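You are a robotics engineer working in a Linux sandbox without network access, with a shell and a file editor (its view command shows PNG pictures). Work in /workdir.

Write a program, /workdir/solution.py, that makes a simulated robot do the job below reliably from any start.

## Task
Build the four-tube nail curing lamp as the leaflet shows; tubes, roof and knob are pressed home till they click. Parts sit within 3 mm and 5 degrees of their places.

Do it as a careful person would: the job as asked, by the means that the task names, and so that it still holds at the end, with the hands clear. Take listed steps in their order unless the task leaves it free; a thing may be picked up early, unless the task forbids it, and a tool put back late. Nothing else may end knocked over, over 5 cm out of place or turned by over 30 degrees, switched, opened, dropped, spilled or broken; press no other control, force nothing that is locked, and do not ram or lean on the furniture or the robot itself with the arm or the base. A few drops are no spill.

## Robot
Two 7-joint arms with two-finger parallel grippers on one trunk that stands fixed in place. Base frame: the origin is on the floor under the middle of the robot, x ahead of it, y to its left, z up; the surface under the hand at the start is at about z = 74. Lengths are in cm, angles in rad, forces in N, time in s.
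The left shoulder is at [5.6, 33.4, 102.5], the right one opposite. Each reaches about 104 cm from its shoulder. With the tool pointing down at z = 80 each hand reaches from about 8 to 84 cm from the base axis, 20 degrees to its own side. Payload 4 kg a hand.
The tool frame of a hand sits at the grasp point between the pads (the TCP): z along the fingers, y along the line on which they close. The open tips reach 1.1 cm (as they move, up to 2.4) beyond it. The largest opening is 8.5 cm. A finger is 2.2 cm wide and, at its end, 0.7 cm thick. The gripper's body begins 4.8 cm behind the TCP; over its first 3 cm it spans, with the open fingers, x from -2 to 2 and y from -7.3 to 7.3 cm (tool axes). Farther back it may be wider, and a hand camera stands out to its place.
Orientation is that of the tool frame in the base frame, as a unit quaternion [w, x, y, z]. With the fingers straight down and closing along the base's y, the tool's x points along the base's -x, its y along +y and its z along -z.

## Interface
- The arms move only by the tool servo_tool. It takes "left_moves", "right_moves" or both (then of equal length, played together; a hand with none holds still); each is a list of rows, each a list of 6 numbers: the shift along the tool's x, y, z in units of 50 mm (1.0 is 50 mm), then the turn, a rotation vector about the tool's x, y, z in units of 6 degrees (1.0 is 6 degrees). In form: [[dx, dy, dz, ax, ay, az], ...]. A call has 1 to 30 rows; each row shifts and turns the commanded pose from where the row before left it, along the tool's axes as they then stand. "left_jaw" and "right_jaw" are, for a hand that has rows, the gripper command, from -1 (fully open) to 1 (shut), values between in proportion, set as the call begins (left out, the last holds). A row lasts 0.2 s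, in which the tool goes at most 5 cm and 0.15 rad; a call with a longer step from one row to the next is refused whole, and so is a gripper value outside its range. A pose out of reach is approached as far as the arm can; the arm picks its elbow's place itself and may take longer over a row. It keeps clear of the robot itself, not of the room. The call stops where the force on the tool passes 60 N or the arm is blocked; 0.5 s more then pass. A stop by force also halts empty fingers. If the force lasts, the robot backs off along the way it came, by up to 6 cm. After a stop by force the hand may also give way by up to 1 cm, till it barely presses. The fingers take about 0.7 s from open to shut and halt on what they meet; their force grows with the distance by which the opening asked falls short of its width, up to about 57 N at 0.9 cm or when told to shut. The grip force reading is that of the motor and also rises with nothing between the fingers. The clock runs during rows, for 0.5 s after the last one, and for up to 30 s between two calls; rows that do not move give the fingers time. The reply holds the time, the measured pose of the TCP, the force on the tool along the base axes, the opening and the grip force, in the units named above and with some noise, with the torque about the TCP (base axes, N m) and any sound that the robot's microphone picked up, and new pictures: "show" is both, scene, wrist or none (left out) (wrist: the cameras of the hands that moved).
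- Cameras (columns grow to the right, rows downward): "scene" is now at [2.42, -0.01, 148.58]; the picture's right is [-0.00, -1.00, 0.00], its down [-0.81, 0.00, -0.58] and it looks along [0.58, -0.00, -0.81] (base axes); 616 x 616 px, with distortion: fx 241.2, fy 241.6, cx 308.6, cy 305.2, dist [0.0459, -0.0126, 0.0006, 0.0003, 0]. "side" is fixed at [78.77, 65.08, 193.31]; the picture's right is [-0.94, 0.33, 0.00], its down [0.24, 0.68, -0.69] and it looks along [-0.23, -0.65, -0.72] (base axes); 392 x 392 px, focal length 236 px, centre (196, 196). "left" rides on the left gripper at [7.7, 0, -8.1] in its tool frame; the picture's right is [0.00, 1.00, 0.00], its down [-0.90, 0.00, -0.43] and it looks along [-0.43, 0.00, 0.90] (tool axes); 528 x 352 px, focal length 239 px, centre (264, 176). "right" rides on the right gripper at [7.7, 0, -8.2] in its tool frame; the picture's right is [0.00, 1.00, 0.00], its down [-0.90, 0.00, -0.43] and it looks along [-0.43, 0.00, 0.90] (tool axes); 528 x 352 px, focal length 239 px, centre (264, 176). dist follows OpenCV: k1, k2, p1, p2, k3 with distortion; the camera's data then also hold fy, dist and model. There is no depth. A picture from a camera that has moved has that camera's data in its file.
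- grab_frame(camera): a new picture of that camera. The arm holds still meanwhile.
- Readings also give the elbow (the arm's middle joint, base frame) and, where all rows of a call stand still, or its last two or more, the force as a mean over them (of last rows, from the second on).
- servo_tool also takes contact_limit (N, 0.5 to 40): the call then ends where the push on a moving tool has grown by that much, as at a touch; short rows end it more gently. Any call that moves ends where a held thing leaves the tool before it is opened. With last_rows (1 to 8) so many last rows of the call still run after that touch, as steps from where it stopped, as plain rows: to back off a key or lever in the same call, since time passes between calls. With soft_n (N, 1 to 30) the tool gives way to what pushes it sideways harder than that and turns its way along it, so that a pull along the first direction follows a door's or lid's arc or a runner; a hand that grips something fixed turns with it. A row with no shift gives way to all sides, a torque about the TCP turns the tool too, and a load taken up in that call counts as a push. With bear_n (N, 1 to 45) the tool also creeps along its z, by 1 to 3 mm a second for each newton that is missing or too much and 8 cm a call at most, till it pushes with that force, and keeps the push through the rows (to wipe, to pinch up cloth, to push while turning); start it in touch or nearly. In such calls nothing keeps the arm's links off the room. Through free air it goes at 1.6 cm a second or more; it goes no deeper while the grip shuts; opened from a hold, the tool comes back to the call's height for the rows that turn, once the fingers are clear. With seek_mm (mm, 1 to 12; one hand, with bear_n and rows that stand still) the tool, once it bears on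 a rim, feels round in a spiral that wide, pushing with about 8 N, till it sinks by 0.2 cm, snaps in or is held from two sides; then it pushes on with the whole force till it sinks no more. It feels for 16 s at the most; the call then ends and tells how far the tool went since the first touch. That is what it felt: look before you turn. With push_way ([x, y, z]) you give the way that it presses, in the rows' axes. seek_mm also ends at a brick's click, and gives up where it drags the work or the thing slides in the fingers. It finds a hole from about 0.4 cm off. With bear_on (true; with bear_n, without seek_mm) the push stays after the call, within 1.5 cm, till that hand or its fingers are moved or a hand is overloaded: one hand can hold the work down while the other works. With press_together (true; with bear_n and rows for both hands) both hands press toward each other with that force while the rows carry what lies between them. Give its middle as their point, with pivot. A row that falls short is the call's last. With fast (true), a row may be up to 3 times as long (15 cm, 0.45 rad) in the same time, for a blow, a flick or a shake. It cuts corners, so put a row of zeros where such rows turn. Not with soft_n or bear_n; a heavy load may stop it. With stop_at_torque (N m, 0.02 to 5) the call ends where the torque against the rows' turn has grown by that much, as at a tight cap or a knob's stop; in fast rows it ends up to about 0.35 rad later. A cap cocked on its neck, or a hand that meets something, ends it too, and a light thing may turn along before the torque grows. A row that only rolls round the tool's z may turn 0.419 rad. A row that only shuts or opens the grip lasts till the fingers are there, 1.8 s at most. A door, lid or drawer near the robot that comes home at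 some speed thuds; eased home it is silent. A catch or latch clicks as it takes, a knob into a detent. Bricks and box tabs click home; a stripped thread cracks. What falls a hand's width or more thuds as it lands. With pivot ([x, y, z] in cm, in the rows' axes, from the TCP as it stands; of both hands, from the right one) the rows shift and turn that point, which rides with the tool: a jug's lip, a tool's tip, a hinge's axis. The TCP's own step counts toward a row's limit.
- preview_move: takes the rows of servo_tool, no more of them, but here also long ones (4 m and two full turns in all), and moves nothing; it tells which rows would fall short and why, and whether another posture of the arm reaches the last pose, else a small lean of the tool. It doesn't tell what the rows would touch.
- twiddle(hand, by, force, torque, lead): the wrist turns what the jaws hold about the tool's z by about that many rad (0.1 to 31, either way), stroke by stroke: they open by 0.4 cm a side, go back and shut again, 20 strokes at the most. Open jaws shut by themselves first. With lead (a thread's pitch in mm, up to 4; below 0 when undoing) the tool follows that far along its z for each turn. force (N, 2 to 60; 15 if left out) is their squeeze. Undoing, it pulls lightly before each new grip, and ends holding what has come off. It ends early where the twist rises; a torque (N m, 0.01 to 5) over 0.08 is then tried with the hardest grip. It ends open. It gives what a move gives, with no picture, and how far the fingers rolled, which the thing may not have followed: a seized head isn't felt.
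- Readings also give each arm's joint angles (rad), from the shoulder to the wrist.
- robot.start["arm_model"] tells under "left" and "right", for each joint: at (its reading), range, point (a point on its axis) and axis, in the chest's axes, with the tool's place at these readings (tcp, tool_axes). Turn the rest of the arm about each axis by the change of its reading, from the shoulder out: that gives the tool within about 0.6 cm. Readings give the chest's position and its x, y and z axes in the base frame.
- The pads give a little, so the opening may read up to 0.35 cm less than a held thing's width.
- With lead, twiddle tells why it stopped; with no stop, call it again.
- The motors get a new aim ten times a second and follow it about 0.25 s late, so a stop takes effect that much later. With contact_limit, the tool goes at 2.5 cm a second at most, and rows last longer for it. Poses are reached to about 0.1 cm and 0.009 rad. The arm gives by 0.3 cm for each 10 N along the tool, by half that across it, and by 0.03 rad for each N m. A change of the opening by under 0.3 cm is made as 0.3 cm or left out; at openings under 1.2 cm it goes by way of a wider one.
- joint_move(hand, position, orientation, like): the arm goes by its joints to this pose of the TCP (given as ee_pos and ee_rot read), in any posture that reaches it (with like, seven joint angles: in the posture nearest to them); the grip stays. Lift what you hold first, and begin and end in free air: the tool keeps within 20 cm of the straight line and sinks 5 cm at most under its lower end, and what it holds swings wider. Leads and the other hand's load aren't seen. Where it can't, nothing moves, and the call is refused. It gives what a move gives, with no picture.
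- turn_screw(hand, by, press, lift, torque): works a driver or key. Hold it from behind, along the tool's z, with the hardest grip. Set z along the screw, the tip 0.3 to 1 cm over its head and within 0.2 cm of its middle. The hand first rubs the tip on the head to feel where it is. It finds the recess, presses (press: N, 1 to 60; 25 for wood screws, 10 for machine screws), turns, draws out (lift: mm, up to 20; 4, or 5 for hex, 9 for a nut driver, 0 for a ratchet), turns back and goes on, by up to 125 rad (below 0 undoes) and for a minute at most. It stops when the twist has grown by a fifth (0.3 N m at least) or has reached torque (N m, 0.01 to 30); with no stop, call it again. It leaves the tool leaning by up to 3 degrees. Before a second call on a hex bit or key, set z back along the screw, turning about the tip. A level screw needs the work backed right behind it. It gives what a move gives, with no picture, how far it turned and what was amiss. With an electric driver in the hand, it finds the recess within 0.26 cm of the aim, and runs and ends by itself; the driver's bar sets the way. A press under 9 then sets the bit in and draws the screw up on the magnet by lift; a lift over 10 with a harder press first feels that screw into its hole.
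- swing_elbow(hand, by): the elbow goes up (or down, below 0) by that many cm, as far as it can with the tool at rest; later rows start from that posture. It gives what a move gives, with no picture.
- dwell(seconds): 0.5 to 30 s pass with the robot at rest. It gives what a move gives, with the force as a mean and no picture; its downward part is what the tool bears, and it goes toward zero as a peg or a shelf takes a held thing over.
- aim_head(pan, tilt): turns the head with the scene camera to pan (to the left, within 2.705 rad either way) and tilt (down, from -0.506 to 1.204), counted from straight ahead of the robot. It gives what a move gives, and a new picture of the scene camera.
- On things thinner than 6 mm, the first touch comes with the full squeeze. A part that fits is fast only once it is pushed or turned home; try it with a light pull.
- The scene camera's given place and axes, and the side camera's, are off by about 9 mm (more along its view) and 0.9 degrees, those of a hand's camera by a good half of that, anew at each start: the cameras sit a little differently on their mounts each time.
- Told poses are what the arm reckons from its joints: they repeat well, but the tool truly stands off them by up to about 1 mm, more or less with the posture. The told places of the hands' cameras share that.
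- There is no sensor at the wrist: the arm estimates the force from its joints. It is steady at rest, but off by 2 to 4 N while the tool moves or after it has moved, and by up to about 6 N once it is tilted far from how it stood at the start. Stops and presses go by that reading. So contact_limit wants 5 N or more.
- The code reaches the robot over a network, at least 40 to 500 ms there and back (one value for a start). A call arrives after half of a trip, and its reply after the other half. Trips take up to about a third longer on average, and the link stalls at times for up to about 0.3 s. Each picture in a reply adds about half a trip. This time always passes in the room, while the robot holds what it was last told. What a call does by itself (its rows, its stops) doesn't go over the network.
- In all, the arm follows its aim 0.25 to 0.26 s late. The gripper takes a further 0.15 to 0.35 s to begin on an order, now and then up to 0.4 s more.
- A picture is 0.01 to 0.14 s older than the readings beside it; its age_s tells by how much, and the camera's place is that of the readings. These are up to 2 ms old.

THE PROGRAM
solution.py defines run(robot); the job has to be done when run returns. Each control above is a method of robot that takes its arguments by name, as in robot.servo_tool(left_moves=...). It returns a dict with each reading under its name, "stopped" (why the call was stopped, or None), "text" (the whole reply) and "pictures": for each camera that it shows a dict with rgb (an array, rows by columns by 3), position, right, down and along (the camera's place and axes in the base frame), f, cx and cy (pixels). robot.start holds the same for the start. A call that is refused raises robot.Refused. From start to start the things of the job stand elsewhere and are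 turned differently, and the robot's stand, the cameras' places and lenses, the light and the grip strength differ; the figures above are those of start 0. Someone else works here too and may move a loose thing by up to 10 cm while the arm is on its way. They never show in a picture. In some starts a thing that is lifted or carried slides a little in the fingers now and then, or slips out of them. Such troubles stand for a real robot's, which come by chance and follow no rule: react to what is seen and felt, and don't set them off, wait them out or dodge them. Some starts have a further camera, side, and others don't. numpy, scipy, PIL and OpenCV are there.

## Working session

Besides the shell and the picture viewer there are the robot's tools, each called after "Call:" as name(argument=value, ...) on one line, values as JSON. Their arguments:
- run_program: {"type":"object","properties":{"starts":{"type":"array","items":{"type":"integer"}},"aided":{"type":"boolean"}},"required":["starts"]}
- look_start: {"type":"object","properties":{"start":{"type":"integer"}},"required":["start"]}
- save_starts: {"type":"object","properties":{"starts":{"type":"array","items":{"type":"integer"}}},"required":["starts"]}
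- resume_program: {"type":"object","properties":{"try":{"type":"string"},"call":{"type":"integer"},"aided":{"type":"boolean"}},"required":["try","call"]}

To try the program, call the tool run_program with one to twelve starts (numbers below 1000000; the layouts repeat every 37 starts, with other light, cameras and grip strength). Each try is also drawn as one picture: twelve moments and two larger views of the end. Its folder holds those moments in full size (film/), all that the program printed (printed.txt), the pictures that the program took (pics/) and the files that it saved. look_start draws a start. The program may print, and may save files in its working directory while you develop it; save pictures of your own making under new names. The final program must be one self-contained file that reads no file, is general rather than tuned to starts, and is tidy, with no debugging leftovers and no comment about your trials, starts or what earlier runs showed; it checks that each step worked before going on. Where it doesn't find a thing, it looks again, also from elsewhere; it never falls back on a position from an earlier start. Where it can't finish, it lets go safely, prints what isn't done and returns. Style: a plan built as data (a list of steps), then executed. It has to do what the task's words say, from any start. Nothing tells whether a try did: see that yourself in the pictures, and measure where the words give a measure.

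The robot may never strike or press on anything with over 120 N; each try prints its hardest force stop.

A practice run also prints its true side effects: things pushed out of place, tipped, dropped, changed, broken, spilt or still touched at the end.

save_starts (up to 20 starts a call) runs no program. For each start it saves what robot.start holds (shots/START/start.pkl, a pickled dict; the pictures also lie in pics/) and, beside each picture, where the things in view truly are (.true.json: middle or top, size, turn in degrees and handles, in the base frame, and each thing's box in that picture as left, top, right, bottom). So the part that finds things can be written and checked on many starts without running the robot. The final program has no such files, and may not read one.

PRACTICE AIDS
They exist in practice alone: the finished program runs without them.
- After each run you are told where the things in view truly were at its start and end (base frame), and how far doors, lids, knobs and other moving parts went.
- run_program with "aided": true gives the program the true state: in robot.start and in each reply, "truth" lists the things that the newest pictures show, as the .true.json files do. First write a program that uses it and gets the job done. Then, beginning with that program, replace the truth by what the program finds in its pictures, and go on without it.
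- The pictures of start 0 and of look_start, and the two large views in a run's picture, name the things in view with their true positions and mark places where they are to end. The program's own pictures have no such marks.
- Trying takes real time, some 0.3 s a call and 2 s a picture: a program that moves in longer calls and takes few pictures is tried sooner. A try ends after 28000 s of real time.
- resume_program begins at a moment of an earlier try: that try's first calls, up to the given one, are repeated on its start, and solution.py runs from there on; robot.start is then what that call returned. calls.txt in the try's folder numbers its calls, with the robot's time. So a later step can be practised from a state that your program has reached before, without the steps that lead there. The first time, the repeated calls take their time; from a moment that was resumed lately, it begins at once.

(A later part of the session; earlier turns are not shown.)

```bash
cd /workdir && cat src/46_find.py src/48_calibrate.py src/50_choose.py src/60_travel.py
```

```text
# ---------------------------------------------------------------- finding things by their colours

CELL = 0.25
WHITE, PLAIN, ROSE, VIOLET, BRASS, GREEN, BUSY = range(7)


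def ramp(value, low, high):
    return np.clip((value - low) / (high - low), 0, 1)


def colour_classes(view):
    """For each pixel, how well it fits each of the colours; a last channel says that it is not hidden."""
    r, g, b = np.moveaxis(np.log(cv2.GaussianBlur(view.exact, (0, 0), 0.7) * view.hand.balance + 12), -1, 0)
    light = np.minimum(np.minimum(r, g), b)
    plain = ramp(np.hypot(r - g, b - g), 0.13, 0.05)
    classes = np.stack([ramp(light - np.percentile(light, 97), -0.4, -0.1) * (0.5 + 0.5 * plain), plain,
                        ramp(r - g, 0.04, 0.13) * ramp(b - g, -0.13, -0.04) * ramp(r - b, -0.04, 0.03),
                        ramp(b - g, 0.15, 0.3) * ramp(r - g, -0.08, 0.02),
                        ramp(r - b, 0.35, 0.8), ramp(g - r, 0.03, 0.09),
                        ramp(np.hypot(*np.gradient(cv2.GaussianBlur(b, (0, 0), 1))), 0.015, 0.06), np.ones_like(r)])
    free = np.ones(r.shape, np.uint8)
    for box in finger_boxes(view.gap):
        corners = apply(inverse(view.hand.mount), list(itertools.product(*box.T)))
        cv2.fillConvexPoly(free, cv2.convexHull(view.pixels(corners).astype(np.int32)), 0)
    return (classes * free).astype(np.float32)


def area(x, y, z, colour, weight):
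    """A mark: points spread over a level rectangle, which should (or with a weight below 0 should not) show a colour."""
    axes = [np.linspace(a, b, 1 + int(np.ceil(np.sqrt(1.5 * (b - a))))) for a, b in (x, y)]
    points = np.array(list(itertools.product(*axes)))
    return [(points, z, colour, weight / len(points))]


def border(x, y, z, colour, weight):
    return [mark for xs, ys in (((x[0], x[0]), y), ((x[1], x[1]), y), (x, (y[0], y[0])), (x, (y[1], y[1])))
            for mark in area(xs, ys, z, colour, weight / 4)]


MARKS = {
    "body": area((-11.6, 11.6), (5.6, 9.9), 9.2, WHITE, 0.6) + area((-9, 9), (-10, -9), 1.1, WHITE, 0.2)
            + area((-9, 9), (-9, -1), 1.1, WHITE, 0.2) + area((-11, 11), (-11.5, -11.5), 1.1, WHITE, -0.3)
            + area((-13.2, -13.2), (-10, 0), 1.1, WHITE, -0.15) + area((13.2, 13.2), (-10, 0), 1.1, WHITE, -0.15)
            + border((-13, 13), (4.2, 11.3), 9.2, WHITE, -0.3),
    "pan": area((-9, 9), (-6.5, -6.5), 1.2, ROSE, 0.6) + area((-8.5, 8.5), (-3, 5.8), 0, PLAIN, 0.4)
           + border((-10.6, 10.6), (-8.3, 7.8), 0, PLAIN, -0.25) + border((-8.5, 8.5), (-9, -3.5), 1.2, ROSE, -0.6),
    "tube": area((-1.1, 1.1), (4.3, 6.1), 1, VIOLET, 0.6) + border((-2.7, 2.7), (2.2, 8.8), 1, VIOLET, -0.6)
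            + area((-0.7, -0.7), (-7, 2), 0.6, PLAIN, 0.2) + area((0.7, 0.7), (-7, 2), 0.6, PLAIN, 0.2),
    "wall": area((0, 0), (-6.8, 6.8), 7.6, ROSE, 1) + border((-1.4, 1.4), (-8.2, 8.2), 7.6, ROSE, -1.2),
    "roof": border((-11.2, 11.2), (-6.2, 6.2), 1.2, ROSE, 0.6) + border((-6, 6), (-3.5, 3.5), 1.2, ROSE, 0.4)
            + border((-12.8, 12.8), (-7.9, 7.9), 1.2, ROSE, -0.6),
    "knob": area((-0.7, 0.7), (-0.7, 0.7), 0.8, BRASS, 1) + area((-0.8, 0.8), (-0.8, 0.8), 0.8, BUSY, 0.6)
            + border((-2.3, 2.3), (-2.3, 2.3), 0.8, BRASS, -1) + border((-2.3, 2.3), (-2.3, 2.3), 0.8, BUSY, -0.8),
}
HEADINGS = {"body": range(0, 360, 4), "pan": range(0, 360, 3), "tube": range(0, 360, 5),
            "wall": range(0, 180, 3), "roof": range(0, 180, 4), "knob": (0,)}


def candidates(kind, views, level, centre, reach, count):
    """The most promising upright poses within reach of a centre, with their scores."""
    margin = int(18 / CELL)
    xs, ys = (np.arange(c - r - margin * CELL, c + r + margin * CELL, CELL) for c, r in zip(centre, reach))
    ground = np.stack([*np.meshgrid(xs, ys, indexing="ij"), np.full((len(xs), len(ys)), level)], axis=-1)
    maps = {}
    for z in {mark[1] for mark in MARKS[kind]}:
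        total = sum(view.from_above(ground + z * UP) for view in views)
        maps[z] = total / np.maximum(total[-1], 1)
    size = np.array([len(xs), len(ys)]) - 2 * margin
    best, best_heading = np.full(size, -np.inf, np.float32), np.zeros(size)
    for angle in HEADINGS[kind]:
        score = np.zeros(size, np.float32)
        for points, z, colour, weight in MARKS[kind]:
            for i, j in np.round(points @ turn("z", angle)[:2, :2].T / CELL).astype(int) + margin:
                score += np.float32(weight) * maps[z][colour, i:i + size[0], j:j + size[1]]
        best_heading[score > best] = angle
        best = np.maximum(best, score)
    found = []
    for _ in range(count):
        i, j = np.unravel_index(np.argmax(best), size)
        if best[i, j] > 0.2:
            found.append((best[i, j], shift(xs[i + margin], ys[j + margin], level) @ turn("z", best_heading[i, j])))
        cv2.circle(best, (int(j), int(i)), int(2 / CELL), 0, -1)
    return found


def table_outline(views, level):
    """The convex outline of the green table top."""
    ground = np.stack([*np.mgrid[0:130, -90:90], np.full((130, 180), level)], axis=-1)
    total = sum(view.from_above(ground) for view in views)
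    green = (total[GREEN] > 0.5 * np.maximum(total[-1], 1)).astype(np.uint8)
    _, labels, stats, _ = cv2.connectedComponentsWithStats(cv2.erode(green, np.ones((2, 2))))
    large = np.flatnonzero(stats[1:, cv2.CC_STAT_AREA] > 60) + 1
    points = ground[np.isin(labels, large)] if len(large) else ground.reshape(-1, 3)
    return cv2.convexHull(points[:, :2].astype(np.float32))


# ---------------------------------------------------------------- calibrating the hands' cameras

def balance_white(hand, view):
    """Take the flanks of the open fingers to be grey."""
    flanks = np.array(list(itertools.product([1.1], (-4.75, -4.6, -4.45, 4.45, 4.6, 4.75), np.arange(-2.3, 0.3, 0.1))))
    grey = view.colours(view.pixels(apply(inverse(hand.mount), flanks))[None])[0].mean(axis=0)
    hand.balance = hand.balance * grey.mean() / grey


def calibrate_on_fingers(hand, view):
    """Shift the camera on its mount until the open fingers show where they should."""
    hand.mount = hand.told_mount
    point, _, across, _, _ = visible_outline(SHAPES["fingers"], view.tool, view, ())
    light = np.log(cv2.GaussianBlur(view.exact[..., 1], (0, 0), 1.5) + 12)
    side, along = np.arange(-1.8, 1.81, 0.12), np.arange(-3, 3.01, 0.25)
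    shifts = np.stack(np.meshgrid(side, side, along), axis=-1).reshape(-1, 1, 3)
    outer, inner = (cv2.remap(light, view.pixels(apply(inverse(hand.mount), point + by * across) - shifts).astype(np.float32),
                              None, cv2.INTER_LINEAR, borderMode=cv2.BORDER_REPLICATE) for by in (0.13, -0.13))
    hand.mount = hand.mount @ shift(*shifts[np.argmax(np.clip(outer - inner, -0.3, 0.6).mean(axis=1)), 0])
    fingers = fit(SHAPES["fingers"], view.tool, [view], leeway(0.3, 0.3, 0.3, 0.3, 0.3, 0.3), spread=3)
    hand.mount = inverse(fingers.pose) @ view.camera
    return fingers.support


def calibrate_on_body(hand, views, body):
    """Adjust the camera's mount and the body's pose together; returns the pose and the worst view's support."""
    sigma = np.r_[leeway(3, 3, 3, 0.05, 0.05, 10), leeway(1, 1, 1, 0.6, 0.6, 0.6)]
    level = shift(*body[:3, 3]) @ turn("z", heading(body[:, 0]))
    for spread in np.r_[7, 7, narrowing(6)]:
        parts = [edge_equations(SHAPES["body"], body, view, (), spread) for view in views]
        offsets, rows = [part[0] for part in parts], [np.c_[part[1], part[2]] for part in parts]
        for view in views:
            offset, _, by_camera, _ = edge_equations(SHAPES["fingers"], view.tool, view, (), min(spread, 3))
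            offsets.append(offset)
            rows.append(np.c_[0 * by_camera, by_camera])
        J, offset = np.concatenate(rows), np.concatenate(offsets)
        strayed = np.r_[difference(level, body), difference(hand.told_mount, hand.mount)]
        step = np.linalg.solve(J.T @ J + np.diag(sigma ** -2), J.T @ offset - strayed / sigma ** 2)
        body, hand.mount = body @ nudge(step[:6]), hand.mount @ nudge(step[6:])
    return body, min(part[3].mean() if len(part[3]) else 0 for part in parts)

# ---------------------------------------------------------------- choosing hands, grips and postures

HOVER = 9.0


def room_clearance(T, gap, body):
    """A hand's least gap to the table and to the leaflet, which leans back behind the work."""
    balls = placed_balls(T, hand_balls(gap))
    x, y, z = (balls[:, :3] - body[:3, 3]).T
    foot = max(17, x[0] + 5)
    slope = (foot + 0.55 * z - x) / np.hypot(1, 0.55)
    leaflet = np.max([slope, np.abs(y) - 26, z - 28], axis=0)
    return (np.minimum(leaflet, z + 1.5) - balls[:, 3]).min()


def housing_clearance(balls, body):
    centre = np.array([0, (HOUSING_FACE + HOUSING_BACK) / 2, 0])
    half = np.array([12.2, (HOUSING_BACK - HOUSING_FACE) / 2, HOUSING_TOP])
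    local = apply(inverse(body), balls[:, :3])
    box = np.linalg.norm(np.maximum(np.abs(local - centre) - half, 0), axis=1)
    shaft = np.linalg.norm(local - (*SHAFT, HOUSING_TOP + 0.5), axis=1) - 0.7
    return (np.minimum(box, shaft) - balls[:, 3]).min()


@dataclass
class Choice:
    cost: float
    hand: Hand
    part: np.ndarray
    grip: Grip
    spin: np.ndarray  # which of its like ways round the part goes in
    joints: np.ndarray


def taking_path(hand, part, grip):
    """Tool poses: hovering over the part, just above it, and gripping it."""
    tip = shift(0, 0, finger_reach(grip.width))
    T = part @ grip.tool @ tip @ turn("x", grip.twist) @ inverse(tip)
    return [hand.arm.eased(raised(T, HOVER)), raised(T, 3), T]


def seating_path(hand, body, step, tool_in_part):
    """Tool poses: hovering over the lamp, just short of the part's place, and with the part in it."""
    seated = step.seat @ tool_in_part
    before = body @ moved(seated, LEAD_IN[step.kind])
    return [hand.arm.eased(raised(before, RISE[step.kind])), before, body @ seated]


def station_cost(hand, poses, gap, body):
    cost, joints = hand.arm.posture_for(poses)
    if np.isfinite(cost):
        cost += 2 * max(-room_clearance(poses[-1], gap, body), 0) ** 2
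    return cost, joints


HOLDS = [(shift(x, 8.3, HOUSING_TOP) @ turn("z", way) @ turn("y", lean) @ turn("z", facing - way)
          @ turn("x", 180) @ shift(0, 0, -finger_reach(0) - 0.9 * np.sin(np.radians(lean))),
          (lean / 40) ** 2 + (x / 5) ** 2)
         for x in (-4, 0, 3) for lean in (0, 15, 30, 45)
         for way in (range(0, 360, 30) if lean else (0,)) for facing in range(0, 360, 45)]


def hold_options(hand, body):
    """Ways for a hand to press on top of the housing."""
    options = []
    for hold, cost in HOLDS:
        T = body @ hold
        more, _ = station_cost(hand, [raised(T, 5), T], 0, body)
        balls = placed_balls(T, hand_balls(0))
        if np.isfinite(more) and housing_clearance(balls[8:], body) > 1.5:
            options.append((cost + more, hold, np.r_[balls, placed_balls(raised(T, 5), hand_balls(0))]))
    return options


def swept_balls(hand, path, joints):
    """The room that a hand and its arm take up along a short path."""
    links = hand.arm.link_balls(*hand.arm.forward(joints)[:2])
    return np.concatenate([links] + [placed_balls(T, hand_balls(4.3)) for T in path])


def best_hold(holder, options, swept, body):
    """Cost, pose (in the body's frame) and posture of the hold that leaves the other hand most room."""
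    best = np.inf, None, None
    if options:
        gaps = clearance(np.array([option[2] for option in options]), swept)
        costs = np.array([option[0] for option in options]) + 0.8 * np.maximum(3 - gaps, 0) ** 2
        costs[gaps < 0.5] = np.inf
        for index in np.argsort(costs)[:12]:
            T = body @ options[index][1]
            cost, joints = holder.arm.posture_for([raised(T, 5), T], swept)
            if cost + costs[index] < best[0]:
                best = cost + costs[index], options[index][1], joints
    return best


def choose(hands, step, parts, body):
    """The part, hand and grip with which this step is best done."""
    choices = []
    for hand in hands:
        holds, seats = None, {}
        for grip in GRIPS[step.kind]:
            takes = [(*station_cost(hand, taking_path(hand, part, grip), grip.opening, body), part) for part in parts]
            takes = [(cost - 0.03 * hand.side * part[1, 3], joints, part) for cost, joints, part in takes]
            cost, take_joints, part = min(takes, key=lambda take: take[0])
            for angle in SYMMETRY[step.kind] if np.isfinite(cost) else ():
                spin = turn("z", angle)
                path = seating_path(hand, body, step, spin @ grip.tool)
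                key = tuple(np.round(path[-1], 2).flat)
                if key not in seats:
                    seats[key] = station_cost(hand, path, grip.opening, body)
                more, seat_joints = seats[key]
                if not np.isfinite(more):
                    continue
                roll = 0.05 * abs(seat_joints[6] - take_joints[6])
                choice = Choice(grip.cost + cost + more + roll, hand, part, grip, spin, take_joints)
                if step.kind == "tube":
                    holds = hold_options(hand.other, body) if holds is None else holds
                    choice.cost += best_hold(hand.other, holds, swept_balls(hand, path, seat_joints), body)[0]
                choices.append(choice)
    best = min(choices, key=lambda choice: choice.cost, default=None)
    if best is None or not np.isfinite(best.cost):
        raise Trouble("no hand reaches both the part and its place")
    return best


# ---------------------------------------------------------------- getting about

TRAVEL_LEVEL = 13.0  # over the table; clears the finished lamp


def swing_clearance(hand, start, end, body):
    """Gaps along a move by the joints: to the work and the leaflet, and to the other arm."""
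    others, gaps = hand.other.balls(), []
    for share in np.linspace(0, 1, 3 + int(10 * np.abs(end - start).max())):
        elbow, wrist, T = hand.arm.forward(start + share * (end - start))
        balls = hand.bulk(T)
        height = (balls[:, 2] - balls[:, 3]).min() - body[2, 3]
        gaps.append((min(height - TRAVEL_LEVEL + 3.5, room_clearance(T, hand.gap, body) + 2),
                     clearance(np.r_[balls, hand.arm.link_balls(elbow, wrist)], others)))
    return np.array(gaps)


def aloft(hand, T, body, extra=0.0):
    """The pose lifted until hand and load are over everything on the table."""
    balls = hand.bulk(T)
    lift = body[2, 3] + TRAVEL_LEVEL + extra - (balls[:, 2] - balls[:, 3]).min()
    return hand.arm.eased(raised(T, lift)) if lift > 0.3 else T


def nearest_posture(hand, T, like):
    options = hand.arm.postures(T)
    if options is None or not np.isfinite(options[1]).any():
        return None
    q, cost, _ = options
    return q[np.argmin(np.abs(q - like).sum(axis=1) + np.where(np.isfinite(cost), 0, np.inf))]


def resting_place(hand, body):
    return np.array([38, 46 * hand.side, body[2, 3] + 30])


def best_route(hand, target, joints, body):
    """The roomiest way to a pose: the pose to rise to first, the stops, and the least gap to the other arm."""
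    routes, aside = [], (-4, 14 * hand.side, 0)
    for way, extra in itertools.product(range(4), (0, 3, 6, 10)):
        first, last = (aloft(hand, T, body, extra) for T in (hand.aim, target))
        rest = pose(last[:3, :3], resting_place(hand, body))
        detour = [[], [moved(last, aside)], [moved(first, aside)], [moved(first, aside), rest, moved(last, aside)]][way]
        stops = [(T, nearest_posture(hand, T, joints if np.allclose(T[:3, :3], last[:3, :3]) else hand.joints))
                 for T in detour + [last]]
        chain = [hand.joints, nearest_posture(hand, first, hand.joints), *(q for _, q in stops), joints]
        if any(q is None for q in chain):
            continue
        gaps = [swing_clearance(hand, a, b, body) for a, b in zip(chain, chain[1:])]
        gaps[0][:, 0] = gaps[-1][:, 0] = np.inf  # straight up from the work, and straight down to it
        gaps = np.concatenate(gaps)
        tightness = np.sum(np.maximum((2, 4) - gaps, 0) ** 3)
        routes.append((tightness + 0.5 * way + 0.05 * extra, first, stops, gaps[:, 1].min()))
        if tightness == 0:
            break
    if not routes:
        raise Trouble(f"the {hand.name} hand finds no way there")
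    return min(routes, key=lambda route: route[0])[1:]


def travel(hand, target, joints, body):
    """Bring a hand to a pose in the given posture, over the work and round the other arm."""
    hand.reset_aim()
    distance, angle = apart(hand.aim, target)
    if distance > 8 or angle > 30 or np.abs(joints - hand.joints).max() > 0.45:
        first, stops, room = best_route(hand, target, joints, body)
        trace("route", hand.name, len(stops), round(room, 1), round(np.abs(joints - hand.joints).max(), 1))
        if apart(hand.aim, first)[0] > 0.3:
            hand.glide(first)
        for stop in stops:
            hand.swing(*stop)
    if apart(hand.aim, target)[0] > 0.01:
        hand.glide(target)


def park(hand, body):
    """Take a hand out to its own side, turning it as little as may be."""
    if np.linalg.norm(hand.tool[:3, 3] - resting_place(hand, body)) > 5:
        poses = [shift(*resting_place(hand, body)) @ turn("z", facing) @ turn("x", 180) for facing in range(0, 360, 30)]
        options = [(T, *hand.arm.posture_for([T])) for T in poses]
        target, _, joints = min((option for option in options if np.isfinite(option[1])),
                                key=lambda option: option[1] + np.abs(option[2] - hand.joints).max())
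        travel(hand, target, joints, body)


def make_way(hand, path, joints, body):
    """Park the other hand if it is near this one's way to a path, or near the path itself."""
    if (clearance(swept_balls(hand, path, joints), hand.other.balls()) < 6
            or best_route(hand, path[0], joints, body)[2] < 5):
        park(hand.other, body)


def viewpoint(hand, target, facing, lean, distance):
    """The tool pose from which a point shows a little above the middle of the picture."""
    sight = apply(hand.told_mount, (0, -0.2 * distance, distance))
    return shift(*target) @ turn("z", facing) @ turn("y", lean) @ turn("x", 180) @ shift(*-sight)


def aim_camera(hand, target, body, facings, distances, leans=(-15, 0, 20), others=None, merit=lambda T: 0):
    """Point the camera at a target from whichever of these sides is easiest and has most merit."""
    options, others = [], hand.other.balls() if others is None else others
    for facing, lean, distance in itertools.product(facings, leans, distances):
        T = viewpoint(hand, target, facing, lean, distance)
        cost, joints = hand.arm.posture_for([T], others)
        balls = hand.bulk(T)
        room = min(room_clearance(T, hand.gap, body), clearance(balls, others),
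                   (balls[:, 2] - balls[:, 3]).min() - body[2, 3] - TRAVEL_LEVEL + 4)
        if np.isfinite(cost) and room > 3:
            effort = 0.15 * np.abs(joints - hand.joints).max() + (lean / 40) ** 2 + 0.1 * max(6 - room, 0) ** 2
            options.append((cost + effort - merit(T), T, joints))
    if not options:
        raise Trouble(f"the {hand.name} camera cannot get a view")
    travel(hand, *min(options, key=lambda option: option[0])[1:], body)
```

```bash
cd /workdir && cat src/70_bench.py src/80_skills.py src/90_run.py
```

```text
# ---------------------------------------------------------------- what is known of the work

TABLE = 74.0
WORK_AREA = (60, 0), (28, 58)  # middle and half size

# Height of a loose part's frame over the table, and how far its pose may stray from a first guess.
LIES_AT = {"pan": 1.5, "tube": 1.8, "wall": 0.8, "roof": 0.8, "knob": 0.8}
STRAY = {"body": leeway(1, 1, 1, 0.3, 0.3, 4), "pan": leeway(0.7, 0.7, 0.7, 5, 5, 3),
         "tube": leeway(0.5, 0.5, 0.02, 0.5, 0.5, 3), "wall": leeway(0.5, 0.5, 0.02, 0.5, 0.3, 3),
         "roof": leeway(0.5, 0.5, 0.4, 1, 1, 3), "knob": leeway(0.5, 0.5, 0.02, 0.1, 0.1, 0.1)}
CREDIBLE = {"pan": 0.35, "tube": 0.5, "wall": 0.48, "roof": 0.5, "knob": 0.2}  # colour score times edge support


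def within(kind, T, point, margin):
    """Whether a point lies over a thing's footprint, widened by a margin."""
    low, high = np.array(BOUNDS[kind])[:, :2]
    local = apply(inverse(T), point)[:2]
    return np.all((local > low - margin) & (local < high + margin))


class Bench:
    """The two hands, the lamp's body, the steps that are done and the parts that still lie about."""

    def __init__(self, robot):
        readings = dict(robot.start)
        self.hands = right, left = [Hand(robot, name, readings) for name in ("right", "left")]
        right.other, left.other = left, right
        self.body = shift(55, 0, TABLE)
        self.done, self.loose, self.surveys, self.calibrated = [], {}, 0, False

    def screens(self, kind):
        """What may hide a thing of this kind: the lamp as far as it is built, and a part in a hand."""
        things = [(self.body @ step.seat, SHAPES[step.kind].boxes) for step in self.done]
        if kind != "body":
            return things + [(self.body, SHAPES["body"].boxes)]
        return things + [(hand.tool @ hand.load.held, SHAPES[hand.load.step.kind].boxes)
                         for hand in self.hands if hand.load]

    def overview(self):
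        """Pictures of the whole table, from other places each time."""
        self.surveys += 1
        dx, dy, facings = [(0, 0, [180]), (-5, -9, [150, 210]), (6, 5, [165, 195])][(self.surveys - 1) % 3]
        views = []
        for hand in self.hands:
            if not hand.load:
                if hand.side * hand.other.tool[1, 3] > -15:
                    park(hand.other, self.body)
                for x, y in ((46, 32), (64, 26)):
                    aim_camera(hand, (x + dx, (y + dy) * hand.side, TABLE + 1), self.body, facings, [42])
                    views.append(hand.look(gap=FULL_GAP))
        return views

    def survey(self):
        """Find the lamp's body and the loose parts."""
        views = self.overview()
        if not self.calibrated:
            for view in views[::2]:
                calibrate_on_fingers(view.hand, view)
                balance_white(view.hand, view)
        self.find_body(views)
        if not self.calibrated:
            self.calibrate()
        self.find_parts(views)

    def find_body(self, views):
        guesses = [T for _, T in candidates("body", views, self.body[2, 3], *WORK_AREA, 4)]
        fits = [best_fit(SHAPES["body"], T, views, STRAY["body"], self.built(T), 7, starts=around(0.7))
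                for T in guesses + [self.body] * self.calibrated]
        best = max(fits, key=lambda result: result.support, default=None)
        if best is None or best.support < 0.5:
            raise Trouble("the lamp's body is not to be seen")
        self.body = best.pose

    def built(self, body):
        return [(body @ step.seat, SHAPES[step.kind].boxes) for step in self.done]

    def calibrate(self):
        """Fix each camera's place on its hand from two near views of the lamp's body."""
        for hand in self.hands[::-1]:
            park(hand.other, self.body)
            views = []
            for facings in ([180], [105, 255]):
                aim_camera(hand, apply(self.body, (0, 0, 3)), self.body, facings, [28])
                views.append(hand.look())
            near = best_fit(SHAPES["body"], self.body, views, STRAY["body"], (), 7, starts=around(0.5, 1))
            mount = hand.mount
            body, support = calibrate_on_body(hand, views, near.pose)
            if support < 0.7:
                hand.mount = mount
                raise Trouble("the lamp's body is not where it was seen")
            self.body = body
        self.calibrated = True

    def spot(self, kind, views, centre, reach, count):
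        """Poses of things of a kind that these views show, with their credibility, the best first."""
        found = []
        for score, guess in candidates(kind, views, self.body[2, 3] + LIES_AT[kind], centre, reach, count):
            result = fit(SHAPES[kind], guess, views, STRAY[kind], self.screens(kind), 3.5)
            found.append((score * result.support, result.pose))
        return sorted(found, key=lambda item: -item[0])

    def find_parts(self, views):
        table = table_outline(views, self.body[2, 3])
        taken, self.loose = [("body", self.body)], {}
        for kind in ("roof", "pan", "tube", "wall", "knob"):
            wanted = sum(step.kind == kind for step in PLAN) - sum(step.kind == kind for step in self.done)
            poses = self.loose[kind] = []
            for credit, T in self.spot(kind, views, *WORK_AREA, wanted + 8) if wanted else ():
                margin = 4 if kind == "wall" else 0.5
                if (len(poses) < wanted and credit > CREDIBLE[kind]
                        and cv2.pointPolygonTest(table, tuple(T[:2, 3]), True) > -2
                        and not any(within(other, U, T[:3, 3], margin if other in ("pan", "roof") else 0.5)
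                                    for other, U in taken)):
                    poses.append(T)
                    taken.append((kind, T))

    def track_body(self, view):
        """Refine the body's pose from one picture; tells whether it showed where it was expected."""
        result = best_fit(SHAPES["body"], self.body, [view], leeway(0.3, 0.3, 0.06, 0.05, 0.05, 1),
                          self.screens("body"), starts=around(0.5))
        trace("track body", result)
        if result.support > 0.55:
            self.body = raised(shift(*result.pose[:3, 3]), 0) @ turn("z", heading(result.pose[:, 0]))
        return result.support > 0.55

    def align(self, view):
        """Shift a view until it shows the body where the other hand's camera has it."""
        result = fit(SHAPES["body"], self.body, [view], leeway(0.2, 0.2, 0.15, 0.2, 0.2, 0.4), self.screens("body"), 3)
        trace("align", result)
        if result.support > 0.55:
            view.tool = self.body @ inverse(result.pose) @ view.tool
        return view


# ---------------------------------------------------------------- taking a part

@dataclass
class Load:
    step: Step
    grip: Grip
    held: np.ndarray  # the part in the tool's frame
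    source: np.ndarray  # where it was taken


def recognise(bench, kind, guess, views):
    """The pose of a loose part from near by; it has to be about where it was seen before."""
    near = candidates(kind, views, guess[2, 3], guess[:2, 3], (2.5, 2.5), 1)
    seeds = [guess] + [moved(guess, T[:3, 3] - guess[:3, 3]) for _, T in near]
    others = [(T, SHAPES[name].boxes) for name, poses in bench.loose.items() for T in poses
              if apart(T, guess)[0] > 2]
    result = max((best_fit(SHAPES[kind], seed, views, STRAY[kind], bench.screens(kind) + others, starts=around(0.5))
                  for seed in seeds), key=lambda result: result.support)
    trace("recognise " + kind, result)
    if result.support < 0.5:
        raise Trouble("it is not where it was seen")
    return result.pose


def take(bench, step):
    """Pick up a part for this step; returns the hand that holds it."""
    if not bench.loose.get(step.kind):
        raise Trouble("it is nowhere to be seen")
    choice = choose(bench.hands, step, bench.loose[step.kind], bench.body)
    hand, grip, part = choice.hand, choice.grip, choice.part
    path = taking_path(hand, part, grip)
    make_way(hand, path, choice.joints, bench.body)
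    travel(hand, path[0], choice.joints, bench.body)
    hand.rest(1, gap=FULL_GAP)
    views = [hand.look()]
    part = recognise(bench, step.kind, part, views)
    hand.glide(taking_path(hand, part, grip)[1], gap=grip.opening, stride=2)
    views.append(hand.look())
    part = recognise(bench, step.kind, part, views[1:])
    part = fit(SHAPES[step.kind], part, views, STRAY[step.kind], bench.screens(step.kind), 2).pose
    trace("part " + step.kind, part)
    path = taking_path(hand, part, grip)
    hand.glide(path[2], stride=0.8, contact_limit=10)
    hand.rest(1, gap=0)
    if abs(hand.gap - grip.width) > 0.3:
        hand.rest(1, gap=grip.opening)
        raise Trouble("the fingers did not close on it")
    bench.loose[step.kind] = [T for T in bench.loose[step.kind] if T is not choice.part]
    # The jaws centre the part and square it up; only a shift along the pads and a turn between them remain.
    offset = difference(np.eye(4), inverse(hand.tool) @ part @ grip.tool) * (1, 0, 1, 0, 1, 0)
    hand.load = Load(step, grip, nudge(offset) @ inverse(choice.spin @ grip.tool), hand.aim)
    hand.glide(path[1], stride=0.8)
    hand.glide(path[0], stride=2)
    return hand


# ---------------------------------------------------------------- bringing it to its place

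SLIDES = [shift(x, 0, z) @ turn("y", angle) for x, z, angle in
          [(0, 0.5, 0), (0.5, 0, 0), (-0.5, 0, 0), (0, -0.5, 0), (0, 0, 6), (0, 0, -6), (0, 1, 0),
           (1, 0, 0), (-1, 0, 0), (0, 0.5, 6), (0, 0.5, -6), (0, 0, 12), (0, 0, -12)]]


def measure_load(bench, hand, views):
    """See how the part now sits between the fingers."""
    load = hand.load
    pads = inverse(load.held) @ shift(0, 0, finger_reach(load.grip.width) - 1)
    shape, guess, screens = SHAPES[load.step.kind], hand.tool @ load.held, bench.screens(load.step.kind)
    result = fit(shape, guess, views, leeway(0.02, 0.02, 0.02, 0.2, 0.3, 0.2), screens, 2.5, pads)
    slid = best_fit(shape, guess, views, leeway(0.3, 0.02, 0.3, 0.2, 4, 0.2), screens, pivot=pads, starts=SLIDES)
    trace("  firm " + load.step.kind, result)
    trace("  slid " + load.step.kind, slid, difference(load.held @ pads, inverse(hand.tool) @ slid.pose @ pads))
    if len(views) > 1 or slid.support > result.support + 0.06:
        result = slid
    if result.support < 0.4:
        raise Trouble("it does not show between the fingers")
    load.held = inverse(hand.tool) @ result.pose


def placing(bench, hand, offset=(0, 0, 0)):
    """The tool pose that puts the load this far (in the body's frame) from its place."""
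    return bench.body @ moved(hand.load.step.seat, offset) @ inverse(hand.load.held)


def shortfall(bench, hand):
    """How far the load stands from its place, in the body's frame."""
    return (inverse(bench.body) @ hand.tool @ hand.load.held)[:3, 3] - hand.load.step.seat[:3, 3]


def watch(bench, hand, path, swept):
    """Bring the free hand's camera to where it sees most of the part as it goes in."""
    kind, watcher = hand.load.step.kind, hand.other
    part, screens = path[1] @ hand.load.held, bench.screens(kind) + [(path[1], gripper_boxes(hand.gap))]

    def merit(T):
        view = View(watcher, watcher.sample, T, watcher.gap)
        seen = visible_outline(SHAPES[kind], part, view, screens + view.screens[:1])[0]
        sight = unit(part[:3, 3] - view.camera[:3, 3])
        return 6 * len(seen) / len(SHAPES[kind].point) + 2 * abs(sight @ path[1][:3, 1])

    middle = (apply(part, np.mean(BOUNDS[kind], axis=0)) * 2 + apply(bench.body, (0, 0, 3))) / 3
    aim_camera(watcher, middle, bench.body, range(0, 360, 15), (28, 35), (0, 15, 30, 40), swept, merit)


def hold_down(bench, holder, swept):
    """Press on the housing with shut fingers, so that the body cannot slide."""
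    cost, hold, joints = best_hold(holder, hold_options(holder, bench.body), swept, bench.body)
    if not np.isfinite(cost):
        raise Trouble("the other hand cannot hold the body")
    T = bench.body @ hold
    holder.rest(1, gap=0)
    travel(holder, raised(T, 5), joints, bench.body)
    holder.glide(raised(T, 1), stride=2)
    holder.move(raised(T, -0.8), stride=0.3, contact_limit=6)
    holder.press(-UP, 35, rows=6, bear_on=True)
    trace("hold", holder.force, difference(T, holder.tool))


def let_up(bench, holder):
    holder.move_by(6 * UP, stride=1.5)
    park(holder, bench.body)


def bring(bench, hand):
    """Carry the load to just short of its place, with the other hand watching or holding the body."""
    step = hand.load.step
    path = seating_path(hand, bench.body, step, inverse(hand.load.held))
    cost, joints = hand.arm.posture_for(path)
    if not np.isfinite(cost):
        raise Trouble("its place is out of reach")
    make_way(hand, path, joints, bench.body)
    travel(hand, path[0], joints, bench.body)
    swept = np.r_[swept_balls(hand, path, joints), hand.balls()]
    if step.kind == "tube":
        view = hand.look()
        if not bench.track_body(view):
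            raise Trouble("the lamp's body is not where it was seen")
        measure_load(bench, hand, [view])
        hold_down(bench, hand.other, swept)
    else:
        watch(bench, hand, path, swept)
        views = [hand.look(), hand.other.look()]
        if not bench.track_body(views[1]):
            raise Trouble("the lamp's body is not where it was seen")
        measure_load(bench, hand, views)
    hand.glide(placing(bench, hand, LEAD_IN[step.kind]), stride=2)
    sight_in(bench, hand)


def sight_in(bench, hand):
    """Measure body and load once more, from just short of the place."""
    views = [hand.look()]
    bench.track_body(views[0])
    if hand.load.step.kind != "tube":
        views.append(bench.align(hand.other.look()))
    measure_load(bench, hand, views)


# ---------------------------------------------------------------- putting it in

@dataclass
class Entry:
    """How a part goes in: out of its place along `out`, it misses at `rim` and is in from `inside` on."""
    out: tuple
    rim: float
    inside: float
    tries: list  # sideways offsets, the likeliest first
    clicks: bool


def grid(first, second):
    """Offsets from two lists of steps (vector, count), nearest first."""
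    (a, m), (b, n) = first, second
    cells = sorted(itertools.product(range(-m, m + 1), range(-n, n + 1)), key=lambda c: c[0] ** 2 + 1.1 * c[1] ** 2)
    return [i * np.array(a) + j * np.array(b) for i, j in cells if (i / (m + 0.5)) ** 2 + (j / (n + 0.5)) ** 2 < 1]


ENTRIES = {
    "tube": Entry((0, -1, 0), 1.2, 0.55, grid(((0, 0, 0.25), 2), ((0.25, 0, 0), 1)), True),
    "wall": Entry((0, 0, 1), 1.2, 0.45, grid(((0.12, 0, 0), 2), ((0, 0.17, 0), 2)), False),
    "roof": Entry((0, 0, 1), 0.8, 0.28, grid(((0, 0.2, 0), 2), ((0.3, 0, 0), 1)), True),
    "knob": Entry((0, 0, 1), 1.0, 0.5, grid(((0.15, 0, 0), 2), ((0, 0.15, 0), 2)), True),
}


def clicked(reply):
    return "snap" in str(reply.get("heard"))


def feel_in(bench, hand, entry):
    """Offer the load lightly to its opening, at one offset after another; tells whether it has clicked already."""
    out, rim = np.array(entry.out), entry.rim
    for offset in entry.tries:
        hand.move(placing(bench, hand, offset + (rim + 0.5) * out), stride=0.5, rest=1)
        reply = hand.move(placing(bench, hand, offset + (rim - 0.35) * out), stride=0.2)
        if shortfall(bench, hand) @ out < rim - 0.2:
            reply = hand.move(placing(bench, hand, offset - 0.15 * out), stride=0.15, contact_limit=6)
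        left = shortfall(bench, hand) @ out
        trace("poke", offset, shortfall(bench, hand), hand.force @ bench.body[:3, :3], reply["stopped"], reply.get("heard"))
        if left < entry.inside or clicked(reply):
            return clicked(reply)
        rim = max(left, entry.rim - 0.3)
        hand.move(placing(bench, hand, offset + (rim + 0.5) * out), stride=0.4)
    raise Trouble("it does not find its opening")


def press_home(bench, hand, entry):
    for force in (18, 26, 35, 45):
        reply = hand.press(-bench.body[:3, :3] @ entry.out, force, rows=7)
        trace("press", force, shortfall(bench, hand), hand.force @ bench.body[:3, :3], reply["stopped"], reply.get("heard"))
        if clicked(reply):
            return
    raise Trouble("it did not click")


def lay_pan(bench, hand):
    """Set the pan down on the floor of the body and slide it up to the housing."""
    hand.move(placing(bench, hand, (0, -0.6, 0.6)), stride=0.6, contact_limit=6)
    hand.move(placing(bench, hand, (0, -0.6, -0.3)), stride=0.15, contact_limit=5)
    height = shortfall(bench, hand)[2]
    trace("pan down", shortfall(bench, hand), hand.force @ bench.body[:3, :3])
    if height > 0.5:
        raise Trouble("it does not come down on the floor")
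    hand.move(placing(bench, hand, (0, -0.6, height + 0.1)))
    hand.move(placing(bench, hand, (0, 0, height + 0.1)), stride=0.15, contact_limit=5)
    trace("pan in", shortfall(bench, hand), hand.force @ bench.body[:3, :3])


def let_go(bench, hand):
    """Open the fingers and go back the way the part came."""
    step, opening = hand.load.step, hand.load.grip.opening
    hover, before, _ = seating_path(hand, bench.body, step, inverse(hand.load.held))
    hand.load = None
    hand.rest(2, gap=opening)
    trace("released", hand.force @ bench.body[:3, :3], difference(hand.aim, hand.tool))
    hand.move_by(bench.body[:3, :3] @ (0, -0.5 * (step.kind == "tube"), 3), stride=1)
    hand.reset_aim()
    hand.glide(hover if hover[2, 3] > hand.aim[2, 3] + 3 else hand.arm.eased(raised(hand.aim, 4)), stride=2)


def put_in(bench, hand):
    step = hand.load.step
    if step.kind == "pan":
        lay_pan(bench, hand)
    else:
        entry = ENTRIES[step.kind]
        if not feel_in(bench, hand, entry) and entry.clicks:
            press_home(bench, hand, entry)
        hand.ease(-bench.body[:3, :3] @ entry.out)
    let_go(bench, hand)
    if step.kind == "tube":
        let_up(bench, hand.other)


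def inspect(bench, step, hand):
    """Check that the part sits in its place."""
    if clearance(placed_balls(hand.tool, hand_balls(FULL_GAP)), hand.other.balls()) > 2:
        hand.rest(1, gap=FULL_GAP)
    views = [hand.look()]
    bench.track_body(views[0])
    if step.kind != "tube":
        views.append(bench.align(hand.other.look()))
    seat = bench.body @ step.seat
    result = best_fit(SHAPES[step.kind], seat, views, leeway(0.3, 0.3, 0.15, 1, 1, 0.01 if step.kind == "knob" else 2),
                      bench.screens(step.kind), starts=around(0.5))
    trace("inspect " + step.kind, result, difference(seat, result.pose))


# ---------------------------------------------------------------- the job

def run(robot):
    bench = Bench(robot)
    bench.survey()
    for step in PLAN:
        trace("=====", step.name)
        hand = take(bench, step)
        bring(bench, hand)
        put_in(bench, hand)
        inspect(bench, step, hand)
        bench.done.append(step)
    for hand in bench.hands:
        park(hand, bench.body)
```

```bash
cd /workdir && for f in dev/mk.sh dev/wrap.py dev/rec.py dev/truth.py dev/e1.py dev/lib.py dev/calls.py; do echo "### $f"; cat $f; done; ls runs
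```

```text
### dev/mk.sh
#!/bin/sh
# development build
cd /workdir && cat src/*.py dev/truth.py dev/rec.py dev/wrap.py "$@" > solution.py && python -c "import ast;ast.parse(open('solution.py').read())"
### dev/wrap.py

import traceback
_job = run; _S = {}
def _fmt(a):
    if isinstance(a, Fit): return 'sup %.2f n%d' % (a.support, a.count)
    if isinstance(a, np.ndarray):
        if a.shape == (4, 4): return '%s h%.1f t%.1f' % (a[:3, 3], heading(a[:, 0]), tilt(a))
        if a.shape == (6,): return '%s%s' % (a[:3], np.degrees(a[3:]))
    if isinstance(a, str) and a.startswith('stopped'): return 'STOP ' + a.split(': ')[1][:25]
    return '' if a is None else str(a)
def _calls(): return sum(n != 'note' and 'refused' not in r for n, k, r in _S['robot'].log) - 1 + _S.get('base', 0)
def _snapshot():
    b = _S.get('bench')
    if b is None: return
    def load(l): return l and dict(vars(l), step=PLAN.index(next(s for s in PLAN if s.name == l.step.name)) if 0 else [s.name for s in PLAN].index(l.step.name), grip=dict(vars(l.grip)))
    state = {k: v for k, v in vars(b).items() if k not in ('hands', 'done')}
    _S.setdefault('snaps', {})[_calls()] = pickle.loads(pickle.dumps((state, len(b.done), [(h.aim, h.mount, h.told_mount, h.balance, load(h.load)) for h in b.hands])))
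_init = Bench.__init__
def _bench_init(self, robot): _init(self, robot); _S['bench'] = self
Bench.__init__ = _bench_init
def restore(robot, folder, call):
    """Development only: the bench as it was at a call of an earlier try."""
    st = pickle.load(open('/workdir/runs/%s/log.pkl' % folder, 'rb'))[0][2]
    for s in ('left', 'right'): st['pictures'][s]['rgb'] = np.zeros((352, 528, 3), np.uint8)
    now = dict(robot.start); robot.start = st; b = Bench(robot); b.hands[0].readings.update(now); _S['base'] = call
    for h in b.hands: h.aim = h.tool
    try: snaps = pickle.load(open('/workdir/runs/%s/snaps.pkl' % folder, 'rb'))
    except OSError: return b
    at = max(k for k in snaps if k <= call); state, done, hands = snaps[at]; vars(b).update(state); b.done = PLAN[:done]
    for h, (aim, h.mount, h.told_mount, h.balance, l) in zip(b.hands, hands):
        if at == call: h.aim = aim
        if l: h.load = Load(**dict(l, step=PLAN[l['step']], grip=Grip(**l['grip'])))
    return b
def trace(tag, *a):
    R = _S['robot']; extra = ''; _snapshot()
    kind = 'body' if tag in ('track body', 'align') else tag.split()[-1]
    T = a[0].pose if a and isinstance(a[0], Fit) else a[0] if a and getattr(a[0], 'shape', 0) == (4, 4) else None
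    things = next((r['truth'] for n, k, r in R.log[::-1] if r.get('truth')), None)
    if T is not None and things:
        c = [(difference(true_pose(t)[1] @ turn('z', s), T), t) for t in things if true_pose(t)[0] == kind for s in ((0, 180) if kind in ('wall', 'roof') else (0,))]
        if c:
            d, t = min(c, key=lambda d: np.linalg.norm(d[0][:3]) + (kind != 'knob') * abs(d[0][5])); extra = 'ERR %s %.1f' % (d[:3], np.degrees(d[5]))
            if kind != 'body': extra += ' tilt %.1f/%s' % (tilt(T), t['tilt'] % 90 if t['tilt'] % 90 < 45 else t['tilt'] % 90 - 90)
    t = next(r['t'] for n, k, r in R.log[::-1] if 't' in r)
    print('%3d %5.1f' % (_calls(), t), tag, *map(_fmt, a), extra, file=_S['out'], flush=True)
def run(robot):
    np.set_printoptions(precision=2, suppress=True, linewidth=200, sign=' ', floatmode='fixed')
    robot = _S['robot'] = Recorder(robot); _S['out'] = open('out.txt', 'w')
    try: globals().get('experiment', _job)(robot)
    except BaseException:
        traceback.print_exc(file=_S['out']); print('EXC', traceback.format_exc()[-150:])
    finally:
        if 'bench' in _S: robot.note('cal', {h.name: (h.mount, h.balance) for h in _S['bench'].hands})
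        _S['out'].close(); robot.save(); pickle.dump(_S.get('snaps', {}), open('snaps.pkl', 'wb'))
### dev/rec.py

import pickle, time
class Recorder:
    """Development only: logs every call."""
    def __init__(self, robot):
        self._r = robot; self.start = robot.start; self.Refused = robot.Refused; self.log = []
        self.add('start', {}, robot.start)
    def add(self, name, kw, reply):
        r = {k: v for k, v in reply.items() if k != 'pictures'}
        r['pictures'] = {c: {k: v for k, v in p.items() if k != 'rgb'} for c, p in reply.get('pictures', {}).items()}
        self.log.append((name, kw, r))
    def note(self, *a): self.log.append(('note', a, {}))
    def save(self): pickle.dump(self.log, open('log.pkl', 'wb'))
    def __getattr__(self, name):
        f = getattr(self._r, name)
        def call(**kw):
            try: reply = f(**kw)
            except self.Refused as e:
                self.log.append((name, kw, {'refused': str(e)})); raise
            self.add(name, kw, reply); return reply
        return call
### dev/truth.py

def true_pose(t):
    """Development only: part frame from a truth entry (tilt ignored)."""
    n = t['name']; c = np.array(t['centre'], float); yaw = t.get('yaw', 0)
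    if n == 'tube lamp body': return 'body', shift(c[0], c[1], t['foot_top_z'][0]) @ turn('z', yaw)
    if n == 'mirror pan': return 'pan', shift(*c) @ turn('z', yaw) @ shift(0, 0, -0.8)
    if n == 'plug-in lamp tube': return 'tube', shift(*c) @ turn('z', yaw)
    if n == 'mirror side wall': return 'wall', shift(c[0], c[1], sum(t['foot_top_z']) / 2 - 3.85) @ turn('z', yaw + 90)
    if n == 'lamp roof': return 'roof', shift(*c) @ turn('z', yaw) @ shift(0, 0, -1.4)
    if n == 'timer knob': return 'knob', shift(*c) @ turn('z', yaw) @ shift(0, 0, -0.8)
    return None, None
def true_poses(things):
    out = {}
    for t in things:
        k, T = true_pose(t)
        if k: out.setdefault(k, []).append(T)
    return out
### dev/e1.py

def experiment(robot):
    b = restore(robot, '019_start4', 71); R, L = b.hands
    def truth():
        r = robot.grab_frame(camera='left'); P = true_poses(r['truth'])
        T = min(P['tube'], key=lambda T: np.linalg.norm(T[:3, 3] - L.tool[:3, 3]))
        t = [t for t in r['truth'] if np.allclose(t['centre'], T[:3, 3]) and 'plug' in t['name']][0]
        return P['body'][0], T, t
    b.body, T, _ = truth(); B0 = b.body; Y = b.body[:3, 1]; X = b.body[:3, 0]
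    L.load = Load(PLAN[1], GRIPS['tube'][3], inverse(L.tool) @ T, T)
    def say(tag, r=None, look=False):
        more = ()
        if look:
            B, T, t = truth(); more = ('true', (inverse(B) @ T)[:3, 3] - PLAN[1].seat[:3, 3], t['foot_top_z'], 'body', difference(B0, B)[[0, 1, 5]] * (1, 1, 57))
        trace(tag, shortfall(b, L), np.round(L.force @ B0[:3, :3]).astype(int), r and r['stopped'], r and r.get('heard'), *more)
    R.press(-UP, 45, rows=5); trace('hold', R.force @ B0[:3, :3])
    R.move_by(-0.25 * Y, rest=1); trace('preload', R.force @ B0[:3, :3])
    for mode in ({}, {'soft_n': 4}):
        for dx, dz in ((0, 0), (0, .15), (0, -.15), (0, .3), (0, -.3), (.2, 0), (-.35, 0), (0, .45), (0, -.45)):
            L.move(placing(b, L, (dx, -1.8, dz)), rest=1); L.reset_aim(); L.move(placing(b, L, (dx, -1.8, dz)))
            r = L.move(placing(b, L, (dx, .1, dz)), stride=.2, contact_limit=6); say('%s %.2f %.2f touch' % (list(mode), dx, dz), r)
            r = L.press(Y, 11, rows=6, **mode); say('      press', r, True)
            L.move_by(-2.2 * Y, stride=.5)
    L.reset_aim(); L.move(placing(b, L, (0, -1.8, 0)))
    r = L.move(placing(b, L, (0, .1, 0)), stride=.2, contact_limit=6); say('final', r, True)
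    for f in range(14, 46, 3):
        r = L.press(Y, f, rows=6); say('press %d' % f, r, True); trace('     holder', R.force @ B0[:3, :3])
        if clicked(r): break
### dev/lib.py
import sys,glob,pickle,json,time,os; sys.path.insert(0,'/workdir/dev')
exec(''.join(open(f).read() for f in sorted(glob.glob('/workdir/src/*.py'))+['/workdir/dev/truth.py']))
from layouts import layout
np.set_printoptions(precision=2,suppress=True,linewidth=170,sign=' ',floatmode='fixed')
def trace(*a): pass
def told_camera(p): return pose(Rotation.from_matrix(np.array([p['right'],p['down'],p['along']]).T).as_matrix(),p['position'])
class FakeHand:
    def __init__(s,name): s.name=name; s.balance=np.ones(3,np.float32); s.load=None
def draw(view,items,S=2,screens=(),spread=1.2,label=''):
    im=cv2.resize(view.raw[...,::-1].copy(),None,fx=S,fy=S,interpolation=cv2.INTER_CUBIC)
    for k,T,*sc in items:
        sh=SHAPES[k] if isinstance(k,str) else k
        o=visible_outline(sh,T,view,list(sc[0] if sc else screens)+(view.screens if sh is not SHAPES['fingers'] else []))
        if not len(o[0]): continue
        off,w,_,_=seek_edges(view,inverse(view.camera)@T,o,spread)
        for p,d in zip(view.pixels(apply(inverse(view.camera)@T,o[0])),off):
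            cv2.circle(im,tuple((((p+.5)*S-.5)*16).astype(int)),int(9*S),(0,200,0) if abs(d)<.6 else (0,200,255) if abs(d)<1.3 else (0,0,255),-1,cv2.LINE_AA,4)
    cv2.putText(im,'/'.join(getattr(view,'name','').replace('/pics','').split('/')[-2:])+' '+label,(3,14),0,.5,(255,0,0),1)
    return im
def sheet(ims,cols=2,out='/workdir/pics/m.png'):
    ims=list(ims)+[np.zeros_like(ims[0])]*(-len(ims)%cols)
    cv2.imwrite(out,np.concatenate([np.concatenate(ims[i:i+cols],1) for i in range(0,len(ims),cols)],0))
def load_run(d,cal=True):
    """hands, views (in order) and true poses of a recorded run"""
    log=pickle.load(open(d+'/log.pkl','rb')); st=log[0][2]; H={s:FakeHand(s) for s in('left','right')}; V=[]
    H['left'].other,H['right'].other=H['right'],H['left']
    tool=lambda r,s:pose(Rotation.from_quat(np.roll(r[s+'_ee_rot'],-1)).as_matrix(),r[s+'_ee_pos'])
    files={s:[f for f in sorted(glob.glob(f'{d}/pics/*_{s}.png')) if '/000_' not in f] for s in H}
    for s in H: H[s].told_mount=H[s].mount=inverse(tool(st,s))@told_camera(st['pictures'][s])
    for i,(n,kw,r) in enumerate(log[1:],1):
        if n=='note' and kw[0]=='cal':
            for s in H: H[s].mount,H[s].balance=kw[1][s]
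            cal=False
        for s,p in r.get('pictures',{}).items():
            if s not in files: continue
            for q in H: H[q].tool,H[q].gap=tool(r,q),r[q+'_finger_gap']
            f=files[s].pop(0); v=View(H[s],dict(p,rgb=cv2.imread(f)[...,::-1].copy()),tool(r,s),r[s+'_finger_gap']); v.name=f; v.call=i; v.things=r.get('truth',[]); v.truth=true_poses(v.things); V.append(v)
    n=int(d.split('start')[-1].strip('/').split('_')[0]); W=true_poses([t for v in layout(n%37).values() for t in v])
    if cal and len(V)>=8:
        for h in H.values():
            own=[v for v in V[:8] if v.hand is h]; calibrate_on_fingers(h,own[0]); balance_white(h,own[0]); calibrate_on_body(h,own[2:],W['body'][0])
    return H,V,W
def err(kind,T,W):
    best=None
    for U in W[kind]:
        for a in ({'wall':(0,180),'roof':(0,180)}.get(kind,(0,))):
            d=difference(U@turn('z',a),T); d[3:]=np.degrees(d[3:])
            if kind=='knob': d[5]=0
            c=np.linalg.norm(d[:3])+abs(d[5])*.1
            if best is None or c<best[0]: best=(c,d)
    return best[1]
def near(W,kind,p): return min(W[kind],key=lambda T:np.linalg.norm(T[:3,3]-p))
### dev/calls.py
exec(open('/workdir/dev/lib.py').read())
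d,a,b=sys.argv[1],int(sys.argv[2]),int(sys.argv[3])
log=[e for e in pickle.load(open('runs/'+d+'/log.pkl','rb')) if e[0]!='note']
tool=lambda r,s:pose(Rotation.from_quat(np.roll(r[s+'_ee_rot'],-1)).as_matrix(),r[s+'_ee_pos'])
B=[true_poses(r['truth'])['body'][0] for n,k,r in log[:a+1] if 'body' in true_poses(r.get('truth',[]))][-1]
ref={}
for i in range(a,min(b+1,len(log))):
    n,k,r=log[i]
    if 'refused' in r: print(i,r); continue
    if 'left_ee_rot' not in r: continue
    for s in ('left','right'):
        if s+'_moves' in k or k.get('hand')==s or len(sys.argv)>4:
            T=inverse(B)@tool(r,s); ref.setdefault(s,T); w=np.degrees(Rotation.from_matrix(T[:3,:3]@ref[s][:3,:3].T).as_rotvec())
            print(i,'%.1f'%r['t'],s[0],len(k.get(s+'_moves',[])),T[:3,3],w,'F',np.round(np.array(r[s+'_ft_force'])@B[:3,:3]).astype(int),'M',np.array(r[s+'_wrist_torque'])@B[:3,:3],'g',r[s+'_finger_gap'],{x:y for x,y in k.items() if x in('bear_n','contact_limit','soft_n','seek_mm')} or '',(r['stopped'] or '')[:60],r.get('heard') or '')
002_start1
004_start2
005_start2
006_start2
007_start2
008_start2
009_start2
010_start2
011_start2
012_start2
013_start4
014_start4
015_start4
016_start111
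016_start114
017_start118
017_start125
017_start133
017_start134
017_start141
017_start145
017_start147
017_start21
017_start31
017_start9
018_start2
019_start14
019_start2
019_start4
019_start7
020_start4
```

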